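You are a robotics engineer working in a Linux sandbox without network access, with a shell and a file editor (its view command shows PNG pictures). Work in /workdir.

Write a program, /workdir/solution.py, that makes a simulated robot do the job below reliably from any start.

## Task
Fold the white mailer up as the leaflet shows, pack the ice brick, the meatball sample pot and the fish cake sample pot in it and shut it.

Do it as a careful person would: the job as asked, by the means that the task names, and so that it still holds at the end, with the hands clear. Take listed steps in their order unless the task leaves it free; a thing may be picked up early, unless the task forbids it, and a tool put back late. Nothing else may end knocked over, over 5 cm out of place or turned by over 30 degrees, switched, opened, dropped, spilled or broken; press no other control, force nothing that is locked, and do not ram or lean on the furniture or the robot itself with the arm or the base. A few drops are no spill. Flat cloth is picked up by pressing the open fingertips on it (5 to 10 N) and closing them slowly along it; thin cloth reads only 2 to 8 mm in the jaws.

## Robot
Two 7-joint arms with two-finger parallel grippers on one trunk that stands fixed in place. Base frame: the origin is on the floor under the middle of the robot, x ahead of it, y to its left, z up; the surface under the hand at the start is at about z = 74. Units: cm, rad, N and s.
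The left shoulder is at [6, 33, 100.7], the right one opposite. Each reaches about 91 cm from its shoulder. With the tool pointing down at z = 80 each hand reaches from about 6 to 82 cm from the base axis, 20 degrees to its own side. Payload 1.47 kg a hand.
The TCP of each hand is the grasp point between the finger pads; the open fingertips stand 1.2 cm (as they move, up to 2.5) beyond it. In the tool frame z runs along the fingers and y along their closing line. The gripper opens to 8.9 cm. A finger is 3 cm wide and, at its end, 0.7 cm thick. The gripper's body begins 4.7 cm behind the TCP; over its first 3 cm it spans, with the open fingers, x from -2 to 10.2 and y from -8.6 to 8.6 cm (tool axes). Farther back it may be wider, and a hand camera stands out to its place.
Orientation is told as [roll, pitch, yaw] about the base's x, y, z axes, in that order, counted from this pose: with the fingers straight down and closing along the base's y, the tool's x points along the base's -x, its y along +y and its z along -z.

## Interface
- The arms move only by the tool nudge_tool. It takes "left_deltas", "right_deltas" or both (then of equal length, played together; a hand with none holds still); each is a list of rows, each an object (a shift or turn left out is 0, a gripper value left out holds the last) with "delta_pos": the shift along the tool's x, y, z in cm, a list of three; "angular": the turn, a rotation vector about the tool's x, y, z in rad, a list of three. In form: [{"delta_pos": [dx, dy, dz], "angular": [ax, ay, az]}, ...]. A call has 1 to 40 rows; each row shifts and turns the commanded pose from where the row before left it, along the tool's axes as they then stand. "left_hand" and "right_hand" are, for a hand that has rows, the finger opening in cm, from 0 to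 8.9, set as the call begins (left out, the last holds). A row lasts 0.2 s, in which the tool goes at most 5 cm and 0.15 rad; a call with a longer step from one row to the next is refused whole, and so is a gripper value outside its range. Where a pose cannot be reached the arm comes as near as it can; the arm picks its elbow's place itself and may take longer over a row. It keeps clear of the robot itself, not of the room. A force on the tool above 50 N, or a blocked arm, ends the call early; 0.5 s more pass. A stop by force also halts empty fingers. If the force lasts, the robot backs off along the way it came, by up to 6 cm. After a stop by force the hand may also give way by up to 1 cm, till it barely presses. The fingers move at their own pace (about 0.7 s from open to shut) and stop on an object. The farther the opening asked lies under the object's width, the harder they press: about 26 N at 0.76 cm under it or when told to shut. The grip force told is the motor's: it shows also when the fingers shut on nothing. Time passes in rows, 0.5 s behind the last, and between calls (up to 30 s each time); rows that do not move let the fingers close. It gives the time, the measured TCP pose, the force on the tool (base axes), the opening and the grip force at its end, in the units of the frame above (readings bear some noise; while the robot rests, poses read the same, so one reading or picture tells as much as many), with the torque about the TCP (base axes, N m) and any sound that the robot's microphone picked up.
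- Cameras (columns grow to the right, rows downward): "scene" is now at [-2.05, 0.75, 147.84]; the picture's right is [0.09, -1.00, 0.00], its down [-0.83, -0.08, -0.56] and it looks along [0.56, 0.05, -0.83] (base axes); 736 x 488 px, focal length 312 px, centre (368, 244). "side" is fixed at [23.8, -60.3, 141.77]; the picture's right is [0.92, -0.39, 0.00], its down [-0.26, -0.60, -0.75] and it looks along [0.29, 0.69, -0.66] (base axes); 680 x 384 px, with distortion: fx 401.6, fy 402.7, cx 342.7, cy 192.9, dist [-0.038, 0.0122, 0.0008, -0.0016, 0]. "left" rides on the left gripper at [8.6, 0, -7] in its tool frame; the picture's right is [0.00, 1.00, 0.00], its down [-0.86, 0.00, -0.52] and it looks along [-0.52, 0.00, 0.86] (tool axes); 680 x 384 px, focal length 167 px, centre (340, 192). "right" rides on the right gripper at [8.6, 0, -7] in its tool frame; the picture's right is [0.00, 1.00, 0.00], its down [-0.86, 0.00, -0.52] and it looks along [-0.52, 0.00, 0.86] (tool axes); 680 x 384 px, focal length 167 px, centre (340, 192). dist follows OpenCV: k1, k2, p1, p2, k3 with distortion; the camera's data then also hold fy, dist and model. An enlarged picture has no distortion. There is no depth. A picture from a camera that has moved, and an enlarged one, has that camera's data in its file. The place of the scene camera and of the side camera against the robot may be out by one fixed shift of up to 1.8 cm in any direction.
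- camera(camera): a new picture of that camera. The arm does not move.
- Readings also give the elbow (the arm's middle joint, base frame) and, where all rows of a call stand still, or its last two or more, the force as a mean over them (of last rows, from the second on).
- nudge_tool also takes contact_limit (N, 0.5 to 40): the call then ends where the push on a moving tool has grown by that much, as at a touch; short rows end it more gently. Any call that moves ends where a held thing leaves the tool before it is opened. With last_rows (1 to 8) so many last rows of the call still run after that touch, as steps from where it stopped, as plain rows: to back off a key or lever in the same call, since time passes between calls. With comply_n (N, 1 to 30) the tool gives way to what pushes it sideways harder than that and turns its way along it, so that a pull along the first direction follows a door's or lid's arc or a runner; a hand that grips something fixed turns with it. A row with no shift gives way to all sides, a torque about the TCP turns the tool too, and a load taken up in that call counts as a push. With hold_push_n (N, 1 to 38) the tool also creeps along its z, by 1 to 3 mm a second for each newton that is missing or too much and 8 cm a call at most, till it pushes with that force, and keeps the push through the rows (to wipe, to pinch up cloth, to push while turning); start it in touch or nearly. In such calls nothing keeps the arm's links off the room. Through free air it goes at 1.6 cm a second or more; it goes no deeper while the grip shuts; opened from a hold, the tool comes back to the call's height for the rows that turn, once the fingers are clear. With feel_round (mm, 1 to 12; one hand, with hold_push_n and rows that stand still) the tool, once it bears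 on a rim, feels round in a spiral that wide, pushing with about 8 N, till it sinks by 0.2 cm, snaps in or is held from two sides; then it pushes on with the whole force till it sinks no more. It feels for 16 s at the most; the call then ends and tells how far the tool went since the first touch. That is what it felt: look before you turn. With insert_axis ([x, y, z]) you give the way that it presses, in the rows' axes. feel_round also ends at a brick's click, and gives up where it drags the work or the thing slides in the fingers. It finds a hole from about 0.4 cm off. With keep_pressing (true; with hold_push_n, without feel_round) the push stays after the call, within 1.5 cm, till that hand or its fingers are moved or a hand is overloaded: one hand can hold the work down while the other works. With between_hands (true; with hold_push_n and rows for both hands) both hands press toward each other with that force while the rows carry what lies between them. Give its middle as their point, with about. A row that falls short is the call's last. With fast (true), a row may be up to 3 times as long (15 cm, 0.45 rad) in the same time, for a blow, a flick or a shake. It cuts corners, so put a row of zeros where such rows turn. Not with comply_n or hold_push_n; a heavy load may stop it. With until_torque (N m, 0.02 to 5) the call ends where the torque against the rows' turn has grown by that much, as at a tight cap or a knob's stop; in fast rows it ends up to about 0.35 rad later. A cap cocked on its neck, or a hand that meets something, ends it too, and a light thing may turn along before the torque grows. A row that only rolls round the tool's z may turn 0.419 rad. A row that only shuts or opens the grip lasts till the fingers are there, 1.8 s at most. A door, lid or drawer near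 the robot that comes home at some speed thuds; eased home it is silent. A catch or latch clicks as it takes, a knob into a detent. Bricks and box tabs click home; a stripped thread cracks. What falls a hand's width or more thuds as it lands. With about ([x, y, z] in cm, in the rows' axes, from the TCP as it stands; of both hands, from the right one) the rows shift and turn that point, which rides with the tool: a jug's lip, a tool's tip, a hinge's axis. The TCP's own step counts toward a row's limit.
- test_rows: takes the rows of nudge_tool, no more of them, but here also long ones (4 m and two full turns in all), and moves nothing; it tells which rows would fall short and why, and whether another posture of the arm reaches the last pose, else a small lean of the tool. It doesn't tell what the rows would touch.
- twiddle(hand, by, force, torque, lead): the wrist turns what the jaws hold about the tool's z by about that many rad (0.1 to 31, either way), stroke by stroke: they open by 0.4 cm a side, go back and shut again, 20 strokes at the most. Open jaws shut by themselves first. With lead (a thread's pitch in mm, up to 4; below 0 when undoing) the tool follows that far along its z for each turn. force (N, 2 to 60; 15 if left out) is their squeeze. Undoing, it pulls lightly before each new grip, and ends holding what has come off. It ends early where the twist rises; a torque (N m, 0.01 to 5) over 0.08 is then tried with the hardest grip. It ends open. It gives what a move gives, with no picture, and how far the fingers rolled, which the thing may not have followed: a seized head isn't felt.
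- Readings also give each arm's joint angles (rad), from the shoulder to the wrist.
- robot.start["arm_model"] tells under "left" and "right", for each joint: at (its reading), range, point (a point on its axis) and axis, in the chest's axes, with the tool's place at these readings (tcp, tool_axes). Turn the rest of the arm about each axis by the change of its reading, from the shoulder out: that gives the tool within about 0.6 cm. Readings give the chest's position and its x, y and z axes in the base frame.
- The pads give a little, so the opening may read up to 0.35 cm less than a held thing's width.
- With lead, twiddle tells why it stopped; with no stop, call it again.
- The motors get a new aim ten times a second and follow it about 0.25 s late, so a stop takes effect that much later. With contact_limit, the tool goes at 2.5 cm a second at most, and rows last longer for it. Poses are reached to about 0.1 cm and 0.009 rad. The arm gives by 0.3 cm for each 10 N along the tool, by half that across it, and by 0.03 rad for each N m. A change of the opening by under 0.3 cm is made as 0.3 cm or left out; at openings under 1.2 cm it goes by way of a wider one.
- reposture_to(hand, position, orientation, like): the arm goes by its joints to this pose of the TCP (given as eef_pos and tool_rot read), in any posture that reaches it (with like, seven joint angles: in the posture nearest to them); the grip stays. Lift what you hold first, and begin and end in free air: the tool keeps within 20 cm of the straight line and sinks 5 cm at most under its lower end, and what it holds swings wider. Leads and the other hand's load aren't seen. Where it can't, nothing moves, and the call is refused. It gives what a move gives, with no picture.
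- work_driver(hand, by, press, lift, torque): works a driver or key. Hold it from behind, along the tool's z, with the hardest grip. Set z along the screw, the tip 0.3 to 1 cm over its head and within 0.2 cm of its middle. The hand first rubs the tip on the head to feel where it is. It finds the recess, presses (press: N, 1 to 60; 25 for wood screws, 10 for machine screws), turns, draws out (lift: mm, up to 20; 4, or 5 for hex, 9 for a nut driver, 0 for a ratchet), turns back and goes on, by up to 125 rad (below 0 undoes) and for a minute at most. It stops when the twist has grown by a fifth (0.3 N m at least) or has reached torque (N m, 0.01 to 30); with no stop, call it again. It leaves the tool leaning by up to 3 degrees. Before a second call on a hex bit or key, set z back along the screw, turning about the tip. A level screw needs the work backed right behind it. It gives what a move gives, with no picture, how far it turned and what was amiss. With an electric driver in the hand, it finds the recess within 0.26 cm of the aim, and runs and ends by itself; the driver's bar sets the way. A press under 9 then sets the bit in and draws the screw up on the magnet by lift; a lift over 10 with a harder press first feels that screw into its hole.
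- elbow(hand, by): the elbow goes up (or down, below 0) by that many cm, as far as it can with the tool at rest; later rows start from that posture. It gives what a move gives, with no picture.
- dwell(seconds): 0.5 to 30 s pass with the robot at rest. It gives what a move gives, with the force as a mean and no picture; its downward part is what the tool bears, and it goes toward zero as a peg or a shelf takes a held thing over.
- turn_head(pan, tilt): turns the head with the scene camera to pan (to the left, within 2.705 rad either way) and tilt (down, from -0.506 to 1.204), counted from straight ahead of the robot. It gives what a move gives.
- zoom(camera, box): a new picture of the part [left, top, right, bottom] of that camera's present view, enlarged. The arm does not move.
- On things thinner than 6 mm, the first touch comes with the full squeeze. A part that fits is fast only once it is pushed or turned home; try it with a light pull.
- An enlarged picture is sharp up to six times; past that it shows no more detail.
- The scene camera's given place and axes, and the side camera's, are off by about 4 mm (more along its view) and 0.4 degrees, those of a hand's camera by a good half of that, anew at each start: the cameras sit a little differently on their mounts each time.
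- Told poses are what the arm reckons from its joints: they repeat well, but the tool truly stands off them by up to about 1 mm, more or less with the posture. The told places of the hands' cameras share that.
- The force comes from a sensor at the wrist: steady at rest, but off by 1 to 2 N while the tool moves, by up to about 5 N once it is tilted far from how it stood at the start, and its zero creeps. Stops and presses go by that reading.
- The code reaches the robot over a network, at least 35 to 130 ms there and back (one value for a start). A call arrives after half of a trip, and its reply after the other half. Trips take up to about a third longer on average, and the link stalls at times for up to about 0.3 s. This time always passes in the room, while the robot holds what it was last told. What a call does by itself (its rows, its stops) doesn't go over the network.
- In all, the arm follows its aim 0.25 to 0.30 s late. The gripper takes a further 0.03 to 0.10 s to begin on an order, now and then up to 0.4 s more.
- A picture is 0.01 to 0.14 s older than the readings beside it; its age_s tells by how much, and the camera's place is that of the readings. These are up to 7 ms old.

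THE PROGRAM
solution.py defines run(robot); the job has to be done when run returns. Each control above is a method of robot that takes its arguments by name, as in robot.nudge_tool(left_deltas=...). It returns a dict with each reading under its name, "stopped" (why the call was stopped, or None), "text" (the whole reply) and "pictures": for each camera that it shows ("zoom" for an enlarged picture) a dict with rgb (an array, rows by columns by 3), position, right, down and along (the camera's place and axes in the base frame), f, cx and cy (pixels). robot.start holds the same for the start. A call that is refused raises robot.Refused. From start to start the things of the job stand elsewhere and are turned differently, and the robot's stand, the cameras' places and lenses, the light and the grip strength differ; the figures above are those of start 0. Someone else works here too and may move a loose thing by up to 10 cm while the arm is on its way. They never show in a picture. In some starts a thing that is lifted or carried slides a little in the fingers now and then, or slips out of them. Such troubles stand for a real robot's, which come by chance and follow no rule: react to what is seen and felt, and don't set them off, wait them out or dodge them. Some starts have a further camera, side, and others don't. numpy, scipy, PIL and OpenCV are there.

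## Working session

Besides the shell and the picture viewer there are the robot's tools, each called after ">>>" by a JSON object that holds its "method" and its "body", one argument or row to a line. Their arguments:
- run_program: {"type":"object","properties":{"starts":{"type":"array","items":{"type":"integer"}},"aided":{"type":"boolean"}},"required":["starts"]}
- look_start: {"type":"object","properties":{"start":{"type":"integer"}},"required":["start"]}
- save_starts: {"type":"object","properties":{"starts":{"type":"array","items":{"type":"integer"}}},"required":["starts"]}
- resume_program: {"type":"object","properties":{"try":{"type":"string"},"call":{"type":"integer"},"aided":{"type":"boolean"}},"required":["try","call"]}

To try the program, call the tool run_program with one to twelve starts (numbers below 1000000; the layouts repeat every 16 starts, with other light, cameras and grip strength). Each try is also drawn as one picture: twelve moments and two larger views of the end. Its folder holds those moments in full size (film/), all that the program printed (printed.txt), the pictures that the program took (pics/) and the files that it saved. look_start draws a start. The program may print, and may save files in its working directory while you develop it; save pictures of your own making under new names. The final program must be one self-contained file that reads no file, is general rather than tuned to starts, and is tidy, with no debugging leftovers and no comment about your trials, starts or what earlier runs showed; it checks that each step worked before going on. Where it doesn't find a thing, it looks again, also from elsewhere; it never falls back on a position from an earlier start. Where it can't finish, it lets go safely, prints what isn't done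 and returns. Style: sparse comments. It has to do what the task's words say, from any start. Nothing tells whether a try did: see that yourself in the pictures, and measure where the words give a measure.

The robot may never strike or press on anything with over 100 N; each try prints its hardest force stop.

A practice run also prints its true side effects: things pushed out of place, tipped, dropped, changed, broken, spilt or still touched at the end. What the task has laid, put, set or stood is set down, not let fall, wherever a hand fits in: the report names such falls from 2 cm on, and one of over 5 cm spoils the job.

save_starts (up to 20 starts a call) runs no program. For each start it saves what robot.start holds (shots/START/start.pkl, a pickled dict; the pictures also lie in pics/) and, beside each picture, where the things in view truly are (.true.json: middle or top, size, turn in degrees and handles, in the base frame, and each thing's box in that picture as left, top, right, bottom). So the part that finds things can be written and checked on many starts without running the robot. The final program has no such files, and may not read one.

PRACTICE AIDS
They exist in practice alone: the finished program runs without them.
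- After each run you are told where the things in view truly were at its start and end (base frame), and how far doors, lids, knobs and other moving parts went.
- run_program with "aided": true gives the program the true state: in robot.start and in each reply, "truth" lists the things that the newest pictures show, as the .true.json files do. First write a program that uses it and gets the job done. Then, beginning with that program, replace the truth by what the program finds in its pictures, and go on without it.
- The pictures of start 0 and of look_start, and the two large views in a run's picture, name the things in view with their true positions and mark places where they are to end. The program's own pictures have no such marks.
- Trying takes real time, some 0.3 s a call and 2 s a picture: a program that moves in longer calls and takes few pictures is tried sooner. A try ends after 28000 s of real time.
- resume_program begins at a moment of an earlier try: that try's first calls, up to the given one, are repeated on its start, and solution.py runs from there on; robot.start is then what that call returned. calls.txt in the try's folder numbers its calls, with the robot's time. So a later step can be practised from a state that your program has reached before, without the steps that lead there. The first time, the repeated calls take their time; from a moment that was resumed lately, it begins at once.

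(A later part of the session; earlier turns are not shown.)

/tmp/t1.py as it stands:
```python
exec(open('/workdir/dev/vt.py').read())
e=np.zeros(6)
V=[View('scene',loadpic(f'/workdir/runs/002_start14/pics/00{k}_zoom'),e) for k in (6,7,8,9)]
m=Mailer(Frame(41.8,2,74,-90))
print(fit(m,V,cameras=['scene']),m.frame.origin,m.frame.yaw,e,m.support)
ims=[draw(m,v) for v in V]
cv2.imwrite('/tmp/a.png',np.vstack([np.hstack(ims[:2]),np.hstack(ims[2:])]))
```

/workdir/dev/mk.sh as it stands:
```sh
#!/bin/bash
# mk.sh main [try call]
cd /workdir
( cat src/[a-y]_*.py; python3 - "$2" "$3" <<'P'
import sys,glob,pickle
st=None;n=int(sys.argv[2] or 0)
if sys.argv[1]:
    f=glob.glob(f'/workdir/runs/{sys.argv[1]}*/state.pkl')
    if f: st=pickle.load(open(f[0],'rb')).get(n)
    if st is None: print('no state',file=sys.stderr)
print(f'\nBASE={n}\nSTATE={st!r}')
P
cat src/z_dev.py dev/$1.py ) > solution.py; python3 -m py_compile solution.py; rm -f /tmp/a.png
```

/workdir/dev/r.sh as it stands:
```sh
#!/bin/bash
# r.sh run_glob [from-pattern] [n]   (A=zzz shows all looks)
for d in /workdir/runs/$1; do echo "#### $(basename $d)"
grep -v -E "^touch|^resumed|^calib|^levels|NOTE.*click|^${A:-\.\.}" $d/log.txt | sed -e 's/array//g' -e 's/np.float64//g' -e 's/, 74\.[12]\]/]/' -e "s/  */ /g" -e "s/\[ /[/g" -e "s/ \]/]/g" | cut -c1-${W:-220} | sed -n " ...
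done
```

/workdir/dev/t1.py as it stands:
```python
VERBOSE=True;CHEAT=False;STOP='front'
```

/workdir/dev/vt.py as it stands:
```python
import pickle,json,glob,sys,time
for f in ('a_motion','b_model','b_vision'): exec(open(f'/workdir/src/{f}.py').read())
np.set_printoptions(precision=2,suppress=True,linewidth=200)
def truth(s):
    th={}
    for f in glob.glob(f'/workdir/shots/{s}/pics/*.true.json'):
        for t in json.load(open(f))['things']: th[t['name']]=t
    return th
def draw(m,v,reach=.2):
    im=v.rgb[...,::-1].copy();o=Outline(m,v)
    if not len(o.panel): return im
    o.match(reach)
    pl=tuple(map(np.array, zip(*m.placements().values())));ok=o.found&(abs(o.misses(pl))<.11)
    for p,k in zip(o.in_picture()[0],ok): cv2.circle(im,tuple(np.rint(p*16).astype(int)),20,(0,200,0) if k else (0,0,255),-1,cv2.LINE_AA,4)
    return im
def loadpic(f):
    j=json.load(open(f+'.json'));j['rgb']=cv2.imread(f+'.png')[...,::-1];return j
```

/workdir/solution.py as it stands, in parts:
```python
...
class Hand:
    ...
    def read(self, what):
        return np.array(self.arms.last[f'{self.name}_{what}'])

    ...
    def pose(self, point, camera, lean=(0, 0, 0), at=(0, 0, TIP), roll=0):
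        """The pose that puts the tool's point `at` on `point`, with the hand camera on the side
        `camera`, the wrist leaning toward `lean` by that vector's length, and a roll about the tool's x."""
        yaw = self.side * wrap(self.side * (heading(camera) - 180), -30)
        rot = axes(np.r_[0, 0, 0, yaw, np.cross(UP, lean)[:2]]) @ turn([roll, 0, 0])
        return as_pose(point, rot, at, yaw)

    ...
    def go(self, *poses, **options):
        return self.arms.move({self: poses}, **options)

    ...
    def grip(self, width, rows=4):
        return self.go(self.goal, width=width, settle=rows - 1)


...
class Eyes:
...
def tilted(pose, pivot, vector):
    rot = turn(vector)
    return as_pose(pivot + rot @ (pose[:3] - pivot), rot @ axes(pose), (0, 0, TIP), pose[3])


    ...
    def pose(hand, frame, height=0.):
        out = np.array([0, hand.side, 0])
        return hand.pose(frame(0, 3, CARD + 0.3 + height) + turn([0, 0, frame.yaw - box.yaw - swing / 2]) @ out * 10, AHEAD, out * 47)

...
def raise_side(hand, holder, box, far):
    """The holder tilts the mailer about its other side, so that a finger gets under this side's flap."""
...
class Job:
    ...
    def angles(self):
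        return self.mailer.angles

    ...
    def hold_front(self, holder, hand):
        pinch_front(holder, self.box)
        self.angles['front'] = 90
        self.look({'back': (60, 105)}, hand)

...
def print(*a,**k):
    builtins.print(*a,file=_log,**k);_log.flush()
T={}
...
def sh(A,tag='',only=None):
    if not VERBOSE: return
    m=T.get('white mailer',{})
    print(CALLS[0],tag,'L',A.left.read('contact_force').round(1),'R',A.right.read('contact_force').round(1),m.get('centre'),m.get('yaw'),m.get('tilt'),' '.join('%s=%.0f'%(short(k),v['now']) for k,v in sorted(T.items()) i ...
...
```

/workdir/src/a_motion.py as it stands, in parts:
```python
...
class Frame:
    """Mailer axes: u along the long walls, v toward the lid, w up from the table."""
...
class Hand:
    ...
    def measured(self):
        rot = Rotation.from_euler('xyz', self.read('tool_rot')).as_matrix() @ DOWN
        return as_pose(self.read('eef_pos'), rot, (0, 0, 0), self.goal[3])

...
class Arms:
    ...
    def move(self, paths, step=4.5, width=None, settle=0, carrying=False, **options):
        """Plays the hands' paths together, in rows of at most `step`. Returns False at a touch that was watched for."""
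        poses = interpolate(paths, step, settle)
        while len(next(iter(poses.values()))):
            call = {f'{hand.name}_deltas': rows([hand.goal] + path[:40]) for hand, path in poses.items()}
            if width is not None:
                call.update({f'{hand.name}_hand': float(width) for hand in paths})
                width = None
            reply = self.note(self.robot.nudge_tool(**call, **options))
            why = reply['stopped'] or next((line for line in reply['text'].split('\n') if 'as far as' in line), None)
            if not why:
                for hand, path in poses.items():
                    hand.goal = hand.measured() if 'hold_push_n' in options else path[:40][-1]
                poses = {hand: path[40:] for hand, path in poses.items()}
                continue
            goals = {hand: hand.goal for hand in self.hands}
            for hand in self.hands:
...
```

```bash
cd /workdir && dev/r.sh '072*' . 30; echo "VERBOSE=True;CHEAT=False;STOP='ice brick'" > dev/t1.py; dev/mk.sh t1 071_start1/ 222
```

```text
#### 072_start10
== back:120 
press [0. 0.2 0.2] [42.96 -27.78 73.87] [42.87 -27.76 73.86]
press [-3.2 0. 7.1] [42.96 -27.78 73.59] [42.92 -27.77 73.84]
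press [-1.5 0.2 4.7] [42.96 -27.78 73.74] [42.91 -27.77 73.84]
press [-0.2 -0.1 -0.3] [42.93 -27.28 73.91] [42.88 -27.33 73.89]
press [0.3 -2.2 -0.3] [42.91 -26.98 73.91] [42.81 -27.06 73.9]
press [-0.6 -5.1 0.2] [42.9 -26.88 73.91] [42.84 -27.05 73.85]
132 edge [-0.01 0.11 0.04] [-0.06 -0.17 -0.06] L [-2.2 0.8 30.5] R [-0.5 -4.9 0.7] [41.4, -0.3] -176.0 0 
133 walk L [-2.8 2.4 31.1] R [0. -5.1 1.4] [41.4, -0.2] -176.0 0 BW=7 lid=8 TF=3
135 132 L [-2.2 1.9 30.6] R [-0.2 -0.9 4.9] [41.5, -0.2] -176.0 0 BW=126
144 dwelt L [-0.6 0.7 26.1] R [2.7 -6. 7.8] [41.4, -0.1] -176.0 0 BW=147 LBE=-26 RBE=-26
147 free L [-0.2 -0.1 0.2] R [-0.2 0.2 0.4] [41.4, -0.1] -176.0 0 BW=87 LBE=-12
== front:149 no state
```

```bash
cd /workdir && sed -i "s#f=glob.glob(f'/workdir/runs/{sys.argv\[1\]}\*/state.pkl')#f=glob.glob(f'/workdir/runs/{sys.argv[1]}/state.pkl') or glob.glob(f'/workdir/runs/{sys.argv[1]}*/state.pkl')#" dev/mk.sh && sed -i "/if VERBOSE: print('press'/d" src/a_motion.py && dev/mk.sh t1 071_start1 222 && sed -n '262,290p' runs/071_start1/calls.txt | tr '\n' ';' | sed 's/nudge_tool//g'; cat > dev/t1.py <<'EOF'
VERBOSE=True;CHEAT=False;STOP=None
def main(J):
    for x in J.arms.hands: x.goal=x.measured()
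    J.mailer.frame=Frame(53.77,-.14,J.arms.table,89.4);s=-1
    J.angles.update({('outer', s): 90, ('top', s): 88, ('inner', s): 92, ('back ear', s): 90, ('front ear', s): 90,'back':88,'front':90})
    left,right=J.arms.hands
    J.hold_front(right,left);sh(J.arms,'held')
    raise_side(left,right,J.box,9.47)
EOF
dev/mk.sh t1 071_start1 222; sed -i 's/^BASE=222/BASE=269/' solution.py
```

```text
262 515.0 s ;263 516.2 s ;264 518.0 s ;265 519.4 s ;266 522.4 s ;267 522.4 s zoom;268 522.5 s zoom;269 522.5 s zoom;270 527.3 s ;271 528.9 s ;272 530.4 s ;273 532.2 s ;274 533.8 s ;275 535.0 s ;276 536.2 s ;277 536.2 s zoom;278 536.3 s zoom;279 538.9 s ;280 541.1 s ;281 543.0 s ;282 544.5 s ;283 546.1 s ;284 553.1 s ;285 554.7 s ;286 556.9 s ;287 556.9 s zoom;288 557.0 s zoom;289 559.9 s ;290 563.3 s ;
```

>>> {"method": "resume_program", "body": {
  "try": "071_start1",
  "call": 269,
  "aided": true
}}

```text
start 1: the program ran to its end; ended at 558 s after 17 calls; force stops 0; side effects: sample box front is still touched; picture: runs/073_start1/film.png
truly, at the start (base frame, cm): white mailer middle [64.6, 7.7, 74.1], turned 136.0 degrees; ice brick middle [64.8, -22.5, 75.0], turned 145.0 degrees; white mailer inside top [64.3, 7.4, 74.3], turned 136.0 degrees; meatball sample pot middle [61.4, 36.9, 75.1], turned 132.0 degrees; fish cake sample pot middle [57.6, 28.7, 75.1], turned 109.0 degrees; white mailer tuck flap middle [48.8, -8.7, 74.1], turned to -0.0 degrees (shut 90.0, open 0.0); white mailer lid middle [53.9, -3.4, 74.1], turned to -0.0 degrees (shut 90.0, open 0.0); white mailer left lid wing middle [61.1, -10.5, 74.1], turned to 0.0 degrees (shut 90.0, open 0.0); white mailer right lid wing middle [46.6, 3.5, 74.1], turned to 0.0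 degrees (shut 90.0, open 0.0); white mailer right inner wall middle [51.7, 20.1, 74.1], turned to 0.0 degrees (shut 90.0, open 0.0); white mailer right wall top middle [53.8, 18.1, 74.1], turned to -0.0 degrees (shut 90.0, open 0.0); white mailer back wall middle [59.2, 2.1, 74.1], turned to -0.0 degrees (shut 90.0, open 0.0); white mailer right back ear middle [51.2, 10.0, 74.1], turned to 0.0 degrees (shut 90.0, open 0.0); white mailer right outer wall middle [56.0, 16.0, 74.1], turned to -0.0 degrees (shut 90.0, open 0.0); white mailer left back ear middle [67.4, -5.6, 74.1], turned to 0.0 degrees (shut 90.0, open 0.0); white mailer right front ear middle [61.8, 21.0, 74.1], turned to -0.0 degrees (shut 90.0, open 0.0)
truly, at the end (base frame, cm): white mailer middle [53.9, -0.2, 74.2], turned 89.0 degrees; ice brick middle [64.0, -43.9, 75.0], turned 90.0 degrees; white mailer inside top [53.5, -0.2, 74.3], turned 89.0 degrees; meatball sample pot middle [60.1, 45.0, 75.1], turned 102.0 degrees; fish cake sample pot middle [49.1, 44.0, 75.1], turned 110.0 degrees; white mailer left front ear middle [56.7, -9.2, 76.6], turned to 89.4 degrees (shut 90.0, open 0.0); white mailer front wall middle [59.0, -0.3, 76.8], turned to 90.5 degrees (shut 90.0, open 0.0); white mailer left inner wall middle [53.8, -8.8, 76.9], turned to 91.4 degrees (shut 90.0, open 0.0); white mailer left wall top middle [53.8, -9.2, 79.5], turned to 87.8 degrees (shut 90.0, open 0.0); white mailer left outer wall middle [53.8, -9.6, 76.8], turned to 89.5 degrees (shut 90.0, open 0.0); white mailer left back ear middle [50.8, -9.2, 76.7], turned to 89.4 degrees (shut 90.0, open 0.0); white mailer back wall middle [48.7, -0.1, 76.8], turned to 88.6 degrees (shut 90.0, open 0.0); white mailer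 left lid wing middle [48.5, -10.2, 84.5], turned to 0.2 degrees (shut 90.0, open 0.0); white mailer lid middle [48.6, -0.1, 84.4], turned to 0.9 degrees (shut 90.0, open 0.0); white mailer right front ear middle [56.9, 8.8, 76.6], turned to 90.0 degrees (shut 90.0, open 0.0); white mailer right back ear middle [51.0, 8.7, 76.7], turned to 92.6 degrees (shut 90.0, open 0.0)
truly, parts that move: white mailer tuck flap turns from 90 (shut) to 0 (open) degrees: -0 at the start, -0 to 2.4 on the way, 0.1 at the end; white mailer lid turns from 90 (shut) to 0 (open) degrees: -0 at the start, -0.3 to 8.5 on the way, 0.9 at the end; white mailer left lid wing turns from 90 (shut) to 0 (open) degrees: 0 at the start, 0 to 0.2 on the way, 0.2 at the end; white mailer right lid wing turns from 90 (shut) to 0 (open) degrees: 0 at the start, 0 to 0.4 on the way, 0.3 at the end; white mailer right inner wall turns from 90 (shut) to 0 (open) degrees: 0 at the start, 0 to 0 on the way, 0 at the end; white mailer right wall top turns from 90 (shut) to 0 (open) degrees: -0 at the start, -0 to -0 on the way, 0 at the end; white mailer back wall turns from 90 (shut) to 0 (open) degrees: -0 at the start, -0 to 146.4 on the way, 88.6 at the end; white mailer right back ear turns from 90 (shut) to 0 (open) degrees: 0 at the start, -24 to 156.4 on the way, 92.6 at the end
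```

```bash
cd /workdir && dev/r.sh '073*' . 30
```

```text
#### 073_start1
278 held L [-0.7 -0.2 -0.8] R [-0.8 0.9 15.] [53.8, -0.1] 89.0 0 BW=88 FW=90 LBE=89 LFE=89 LIW=91 LOW=90 LWT=88 RBE=93 RFE=90
280 tilt L [0.7 0.6 -3.4] R [0.7 1. 0.7] [53.8, -0.5] 90.0 0 BW=89 FW=90 LBE=89 LFE=89 LIW=91 LOW=90 LWT=88
283 down L [0.6 0.8 -3.5] R [0. 0.3 14.1] [53.9, -0.2] 89.0 0 BW=89 FW=90 LBE=89 LFE=89 LIW=91 LOW=90 LWT=88 RFE=90
286 raised L [-0.6 0.1 -0.7] R [0. 1. 14.5] [53.9, -0.2] 89.0 0 BW=89 FW=90 LBE=89 LFE=89 LIW=91 LOW=90 LWT=88 RBE=93 RFE=90
```

```bash
cd /workdir && cat > dev/t1.py <<'EOF'
VERBOSE=True;CHEAT=False;STOP=None
def main(J):
    for x in J.arms.hands: x.goal=x.measured()
    box=Frame(53.77,-.14,J.arms.table,89.4);s=1;far=9.47
    left,h=J.arms.hands
    h.rest=h.pose(box(-5.5,-5.15,1.2),-box.u)
    def st(tag): print(tag,h.width,h.read('grasp_force'),h.read('wrist_torque'),h.measured()-h.rest,T['white mailer']['centre'],T['white mailer'].get('tilt'),h.read('contact_force'))
    st('start')
    for k in range(2):
        h.go(h.rest,step=.7,settle=1);st('rest')
        for a in (2,4,6,9):
            h.go(tilted(h.rest, box(-s * far, 0), -box.v * s * a), step=0.7,settle=1);st(a)
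        h.go(h.rest,step=.5);h.grip(2.5);h.grip(0);st('regrip')
EOF
dev/mk.sh t1 071_start1 222; sed -i 's/^BASE=222/BASE=278/' solution.py
```

```text
(no output)
```

>>> {"method": "resume_program", "body": {
  "try": "071_start1",
  "call": 278,
  "aided": true
}}

```text
start 1: the program ran to its end; ended at 557 s after 16 calls; force stops 0; side effects: sample box front is still touched; picture: runs/074_start1/film.png
truly, at the start (base frame, cm): white mailer middle [64.6, 7.7, 74.1], turned 136.0 degrees; ice brick middle [64.8, -22.5, 75.0], turned 145.0 degrees; white mailer inside top [64.3, 7.4, 74.3], turned 136.0 degrees; meatball sample pot middle [61.4, 36.9, 75.1], turned 132.0 degrees; fish cake sample pot middle [57.6, 28.7, 75.1], turned 109.0 degrees; white mailer tuck flap middle [48.8, -8.7, 74.1], turned to -0.0 degrees (shut 90.0, open 0.0); white mailer lid middle [53.9, -3.4, 74.1], turned to -0.0 degrees (shut 90.0, open 0.0); white mailer left lid wing middle [61.1, -10.5, 74.1], turned to 0.0 degrees (shut 90.0, open 0.0); white mailer right lid wing middle [46.6, 3.5, 74.1], turned to 0.0 degrees (shut 90.0, open 0.0); white mailer right inner wall middle [51.7, 20.1, 74.1], turned to 0.0 degrees (shut 90.0, open 0.0); white mailer right wall top middle [53.8, 18.1, 74.1], turned to -0.0 degrees (shut 90.0, open 0.0); white mailer back wall middle [59.2, 2.1, 74.1], turned to -0.0 degrees (shut 90.0, open 0.0); white mailer right back ear middle [51.2, 10.0, 74.1], turned to 0.0 degrees (shut 90.0, open 0.0); white mailer right outer wall middle [56.0, 16.0, 74.1], turned to -0.0 degrees (shut 90.0, open 0.0); white mailer left back ear middle [67.4, -5.6, 74.1], turned to 0.0 degrees (shut 90.0, open 0.0); white mailer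 right front ear middle [61.8, 21.0, 74.1], turned to -0.0 degrees (shut 90.0, open 0.0)
truly, at the end (base frame, cm): white mailer middle [53.8, -0.3, 74.2], turned 89.0 degrees; white mailer inside top [53.4, -0.3, 74.3], turned 89.0 degrees; meatball sample pot middle [60.1, 45.0, 75.1], turned 102.0 degrees; fish cake sample pot middle [49.1, 44.0, 75.1], turned 110.0 degrees; white mailer front wall middle [58.9, -0.4, 76.8], turned to 90.2 degrees (shut 90.0, open 0.0); white mailer left inner wall middle [53.6, -8.9, 76.9], turned to 91.4 degrees (shut 90.0, open 0.0); white mailer left outer wall middle [53.6, -9.6, 76.8], turned to 89.5 degrees (shut 90.0, open 0.0); white mailer left wall top middle [53.6, -9.3, 79.5], turned to 87.8 degrees (shut 90.0, open 0.0); white mailer left back ear middle [50.7, -9.2, 76.7], turned to 89.4 degrees (shut 90.0, open 0.0); white mailer back wall middle [48.6, -0.2, 76.8], turned to 88.6 degrees (shut 90.0, open 0.0); white mailer left lid wing middle [48.3, -10.3, 84.5], turned to 0.2 degrees (shut 90.0, open 0.0); white mailer lid middle [48.5, -0.2, 84.4], turned to 0.8 degrees (shut 90.0, open 0.0); white mailer right front ear middle [56.8, 8.7, 76.7], turned to 90.0 degrees (shut 90.0, open 0.0); white mailer right back ear middle [50.9, 8.7, 76.7], turned to 92.6 degrees (shut 90.0, open 0.0); white mailer right lid wing middle [48.6, 9.9, 84.5], turned to 0.3 degrees (shut 90.0, open 0.0); white mailer tuck flap middle [48.4, -0.2, 91.7], turned to 0.1 degrees (shut 90.0, open 0.0)
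truly, parts that move: white mailer tuck flap turns from 90 (shut) to 0 (open) degrees: -0 at the start, -0 to 0.1 on the way, 0.1 at the end; white mailer lid turns from 90 (shut) to 0 (open) degrees: -0 at the start, -0 to 1 on the way, 0.8 at the end; white mailer left lid wing turns from 90 (shut) to 0 (open) degrees: 0 at the start, 0 to 0.2 on the way, 0.2 at the end; white mailer right lid wing turns from 90 (shut) to 0 (open) degrees: 0 at the start, 0 to 0.3 on the way, 0.3 at the end; white mailer right inner wall turns from 90 (shut) to 0 (open) degrees: 0 at the start, 0 to 0 on the way, -0 at the end; white mailer right wall top turns from 90 (shut) to 0 (open) degrees: -0 at the start, -0 to -0 on the way, 0 at the end; white mailer back wall turns from 90 (shut) to 0 (open) degrees: -0 at the start, -0 to 88.6 on the way, 88.6 at the end; white mailer right back ear turns from 90 (shut) to 0 (open) degrees: 0 at the start, 0 to 92.6 on the way, 92.6 at the end
```

```bash
cd /workdir && cat runs/074*/log.txt
```

```text
start 0.29 25.4 [-0.53  0.03  0.08] [ 0.03 -0.05  0.01  0.04  0.11 -0.69] [53.8, -0.2, 74.2] 0 [ 1.7  2.5 11.9]
rest 0.29 25.1 [-0.5  -0.04  0.08] [ 0.02 -0.09  0.   -0.02 -0.   -0.17] [53.8, -0.2, 74.2] 0 [ 2.1  2.8 12.2]
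2 0.29 24.6 [-0.49 -0.09  0.07] [ 0.01 -0.13  0.09  0.21  1.6  -0.3 ] [53.7, -0.3, 74.4] 2 [ 2.4  2.1 10.9]
4 0.29 24.8 [-0.59 -0.04 -0.01] [-0.02 -0.17  0.2   0.04  3.38 -0.15] [53.8, -0.3, 74.7] 3 [-0.1  1.9 11.6]
6 0.29 24.8 [-0.59  0.02  0.01] [-0.01 -0.26  0.34 -0.02  5.5  -0.17] [53.8, -0.3, 75.0] 6 [ 0.6  1.9 12. ]
9 0.29 25.1 [-0.53 -0.02  0.02] [-0.01 -0.34  0.51  0.09  8.19 -0.19] [53.7, -0.4, 75.5] 8 [ 0.6  1.8 11.7]
regrip 0.29 24.9 [-0.09  0.05 -0.02] [-0.04 -0.18  0.02 -0.19 -0.23 -0.17] [53.7, -0.3, 74.2] 0 [ 0.4  0.7 -0.8]
rest 0.29 24.5 [-0.12  0.02 -0.01] [-0.04 -0.18  0.02 -0.19 -0.23 -0.17] [53.7, -0.3, 74.2] 0 [ 0.2  0.8 -0.8]
2 0.29 24.9 [-0.64  0.01  0.  ] [-0.05 -0.19  0.07 -0.19  1.37 -0.13] [53.7, -0.3, 74.4] 2 [ 0.2  1.  12.1]
4 0.29 24.7 [-0.63  0.07  0.  ] [-0.03 -0.26  0.2  -0.19  3.49 -0.16] [53.7, -0.3, 74.7] 4 [ 0.5  1.4 12.3]
6 0.29 24.4 [-0.63  0.1  -0.01] [-0.05 -0.32  0.32 -0.2   5.27 -0.3 ] [53.7, -0.4, 75.0] 5 [ 0.3  1.6 12.4]
9 0.29 25.3 [-0.53  0.05 -0.01] [-0.02 -0.39  0.48 -0.2   8.08 -0.23] [53.7, -0.4, 75.5] 8 [ 0.1  0.8 12.6]
regrip 0.29 24.9 [-0.08  0.04  0.  ] [-0.01 -0.18 -0.04 -0.3  -0.23 -0.17] [53.8, -0.3, 74.2] 0 [ 0.4  0.6 -0.8]
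```

```bash
cd /workdir && wc -l src/*.py && cat src/a_motion.py
```

```text
  231 src/a_motion.py
   66 src/b_model.py
  204 src/b_vision.py
  130 src/b_zeyes.py
  371 src/c_fold.py
   45 src/d_pack.py
  125 src/e_shut.py
  373 src/f_job.py
  110 src/z_dev.py
 1655 total
"""Folds a roll-end mailer, packs it and shuts it. Units: cm, N, degrees unless named otherwise."""
import copy
import re

import numpy as np
import cv2
from scipy import ndimage, optimize, spatial
from scipy.spatial.transform import Rotation

UP = np.array([0., 0., 1.])
AHEAD = np.array([1., 0., 0.])
DOWN = np.diag([-1., 1., -1.])
STIFFNESS = 22.  # of the arm, N/cm
TIP = 2.43      # shut fingertips beyond the TCP
CARD = 0.28


class Trouble(Exception):
    pass


class Slipped(Trouble):
    pass


def sin(a):
    return np.sin(np.radians(a))


def cos(a):
    return np.cos(np.radians(a))


def wrap(a, low=-180):
    return (a - low) % 360 + low


def heading(d):
    return np.degrees(np.arctan2(d[1], d[0]))


def unit(v):
    return np.asarray(v, float) / np.linalg.norm(v)


def turn(vector):
    return Rotation.from_rotvec(vector, degrees=True).as_matrix()


def reach(width):
    """How far the fingertips stand beyond the TCP at this opening."""
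    return np.sqrt(5.5 ** 2 - (width / 2 - 0.9) ** 2) - 2.99


# A pose is [x, y, z of the shut fingertips, yaw, lean about x, lean about y].
def axes(pose):
    return turn([pose[4], pose[5], 0]) @ turn([0, 0, pose[3]]) @ DOWN


def as_pose(point, rot, at, near_yaw):
    axis = np.cross(rot[:, 2], UP)
    lean = axis / max(np.linalg.norm(axis), 1e-9) * np.degrees(np.arccos(np.clip(-rot[2, 2], -1, 1)))
    yaw = wrap(heading(-(turn(-lean) @ rot)[:, 0]), near_yaw - 180)
    return np.r_[point - rot @ np.subtract(at, (0, 0, TIP)), yaw, lean[:2]]


def tcp(pose):
    return pose[:3] - TIP * axes(pose)[:, 2]


def shifted(pose, by):
    return pose + np.r_[by, 0, 0, 0]


class Frame:
    """Mailer axes: u along the long walls, v toward the lid, w up from the table."""

    def __init__(self, x, y, z, yaw):
        self.origin = np.array([x, y, z], float)
        self.yaw = yaw
        self.axes = turn([0, 0, yaw])
        self.u, self.v = self.axes[:, 0], self.axes[:, 1]

    def __call__(self, u, v, w=0.):
        return self.origin + self.axes @ [u, v, w]

    def local(self, point):
        return (np.asarray(point) - self.origin) @ self.axes


class Hand:
    def __init__(self, arms, name, side):
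        self.arms, self.name, self.side = arms, name, side
        self.shoulder = np.array([6, 33 * side, 100.7])
        self.goal = self.rest = np.array([0, 0, 0, 150. * side, 0, 0])
        self.zero = np.zeros(3)

    def read(self, what):
        return np.array(self.arms.last[f'{self.name}_{what}'])

    @property
    def load(self):
        return self.read('contact_force') - self.zero

    def tare(self):
        self.zero = self.read('contact_force')

    @property
    def width(self):
        return float(self.read('width'))

    def measured(self):
        rot = Rotation.from_euler('xyz', self.read('tool_rot')).as_matrix() @ DOWN
        return as_pose(self.read('eef_pos'), rot, (0, 0, 0), self.goal[3])

    def pose(self, point, camera, lean=(0, 0, 0), at=(0, 0, TIP), roll=0):
        """The pose that puts the tool's point `at` on `point`, with the hand camera on the side
        `camera`, the wrist leaning toward `lean` by that vector's length, and a roll about the tool's x."""
        yaw = self.side * wrap(self.side * (heading(camera) - 180), -30)
        rot = axes(np.r_[0, 0, 0, yaw, np.cross(UP, lean)[:2]]) @ turn([roll, 0, 0])
        return as_pose(point, rot, at, yaw)

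    def stretch(self, pose):
        """How far the wrist is from the shoulder in this pose; the straight arm spans 65 cm."""
        along = axes(pose)[:, 2]
        arm = tcp(pose) - 24.7 * along - self.shoulder
        return np.hypot(arm @ along, np.linalg.norm(np.cross(arm, along)) - 7.6)

    def press(self, way, newtons, travel):
        """Creeps along `way` till it pushes with that force. Returns False if nothing is met."""
        gone, tries = 0., 0
        while gone < travel:
            missing = newtons + self.load @ way
            if abs(missing) < 0.6 + 0.08 * newtons or tries == 4:
                return True
            touching = missing < newtons - 1.2
            step = np.clip(missing / STIFFNESS, -0.5, 0.6) * (0.7 if tries else 1) + 0.1 * (not touching)
            self.by(way * step, step=0.3, settle=2)
            gone, tries = gone + step, tries + touching
        return False

    def go(self, *poses, **options):
        return self.arms.move({self: poses}, **options)

    def by(self, *shifts, **options):
        return self.go(*[shifted(self.goal, s) for s in np.cumsum(shifts, axis=0)], **options)

    def home(self):
        """Goes by the joints to an upright posture beside the work, with the wrist in mid range."""
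        self.goal = np.array([38, 38 * self.side, self.arms.table + 28, 150 * self.side, 0, 0], float)
        self.arms.note(self.arms.robot.reposture_to(
            hand=self.name, position=tcp(self.goal).tolist(), orientation=[0, 0, float(np.radians(self.goal[3]))],
            like=[-0.15, -0.35, 0, 2.1, 0, 1.4, -0.6]))

    def grip(self, width, rows=4):
        return self.go(self.goal, width=width, settle=rows - 1)


class Arms:
    def __init__(self, robot):
        self.robot = robot
        self.last = dict(robot.start)
        self.table = 74.
        self.clicks = 0
        self.left, self.right = Hand(self, 'left', 1), Hand(self, 'right', -1)
        self.hands = (self.left, self.right)
        for hand in self.hands:
            hand.goal = hand.measured()

    def on(self, side):
        return self.left if side > 0 else self.right

    def note(self, reply):
        self.last.update(reply)
        self.clicks += bool(re.search(r'heard.*click', reply['text']))
        return reply

    def dwell(self, seconds):
        self.note(self.robot.dwell(seconds=seconds))

    def move(self, paths, step=4.5, width=None, settle=0, carrying=False, **options):
        """Plays the hands' paths together, in rows of at most `step`. Returns False at a touch that was watched for."""
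        poses = interpolate(paths, step, settle)
        while len(next(iter(poses.values()))):
            call = {f'{hand.name}_deltas': rows([hand.goal] + path[:40]) for hand, path in poses.items()}
            if width is not None:
                call.update({f'{hand.name}_hand': float(width) for hand in paths})
                width = None
            reply = self.note(self.robot.nudge_tool(**call, **options))
            why = reply['stopped'] or next((line for line in reply['text'].split('\n') if 'as far as' in line), None)
            if not why:
                for hand, path in poses.items():
                    hand.goal = hand.measured() if 'hold_push_n' in options else path[:40][-1]
                poses = {hand: path[40:] for hand, path in poses.items()}
                continue
            goals = {hand: hand.goal for hand in self.hands}
            for hand in self.hands:
                hand.goal = hand.measured()
            if 'contact_limit' in options and 'left the tool' not in why and 'as far as' not in why:
                print('touch', why[:90])
                return False
            if 'left the tool' not in why:
                raise Trouble(f'a move ended early: {why}')
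            if carrying:
                raise Slipped(why)
            print('resumed', why[:40])
            # Card that was touched by both fingers counts as held: go on from where the call ended.
            done = max(int(re.search(r'row (\d+)', why).group(1)) - 1, 0)
            poses = interpolate({hand: poses[hand][done:] if hand in poses else [goals[hand]] for hand in self.hands}, 4.5, 0)
        return True


def interpolate(paths, step, settle):
    poses = {hand: [hand.goal] for hand in paths}
    for i in range(max(map(len, paths.values()))):
        legs = {hand: (poses[hand][-1], path[min(i, len(path) - 1)]) for hand, path in paths.items()}
        count = 1
        for a, b in legs.values():
            swing = np.linalg.norm(b[4:] - a[4:])
            count = max(count, (np.linalg.norm(b[:3] - a[:3]) + 0.043 * swing) / step,
                        (abs(b[3] - a[3]) + swing) / min(8.3, 2 + 4 * step))
        count = int(np.ceil(count - 1e-6))
        for hand, (a, b) in legs.items():
            poses[hand] += [a + (b - a) * k / count for k in range(1, count + 1)]
    return {hand: path[1:] + path[-1:] * settle for hand, path in poses.items()}


def rows(poses):
    return [{'delta_pos': ((tcp(b) - tcp(a)) @ axes(a)).tolist(),
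             'angular': Rotation.from_matrix(axes(a).T @ axes(b)).as_rotvec().tolist()}
            for a, b in zip(poses, poses[1:])]
```

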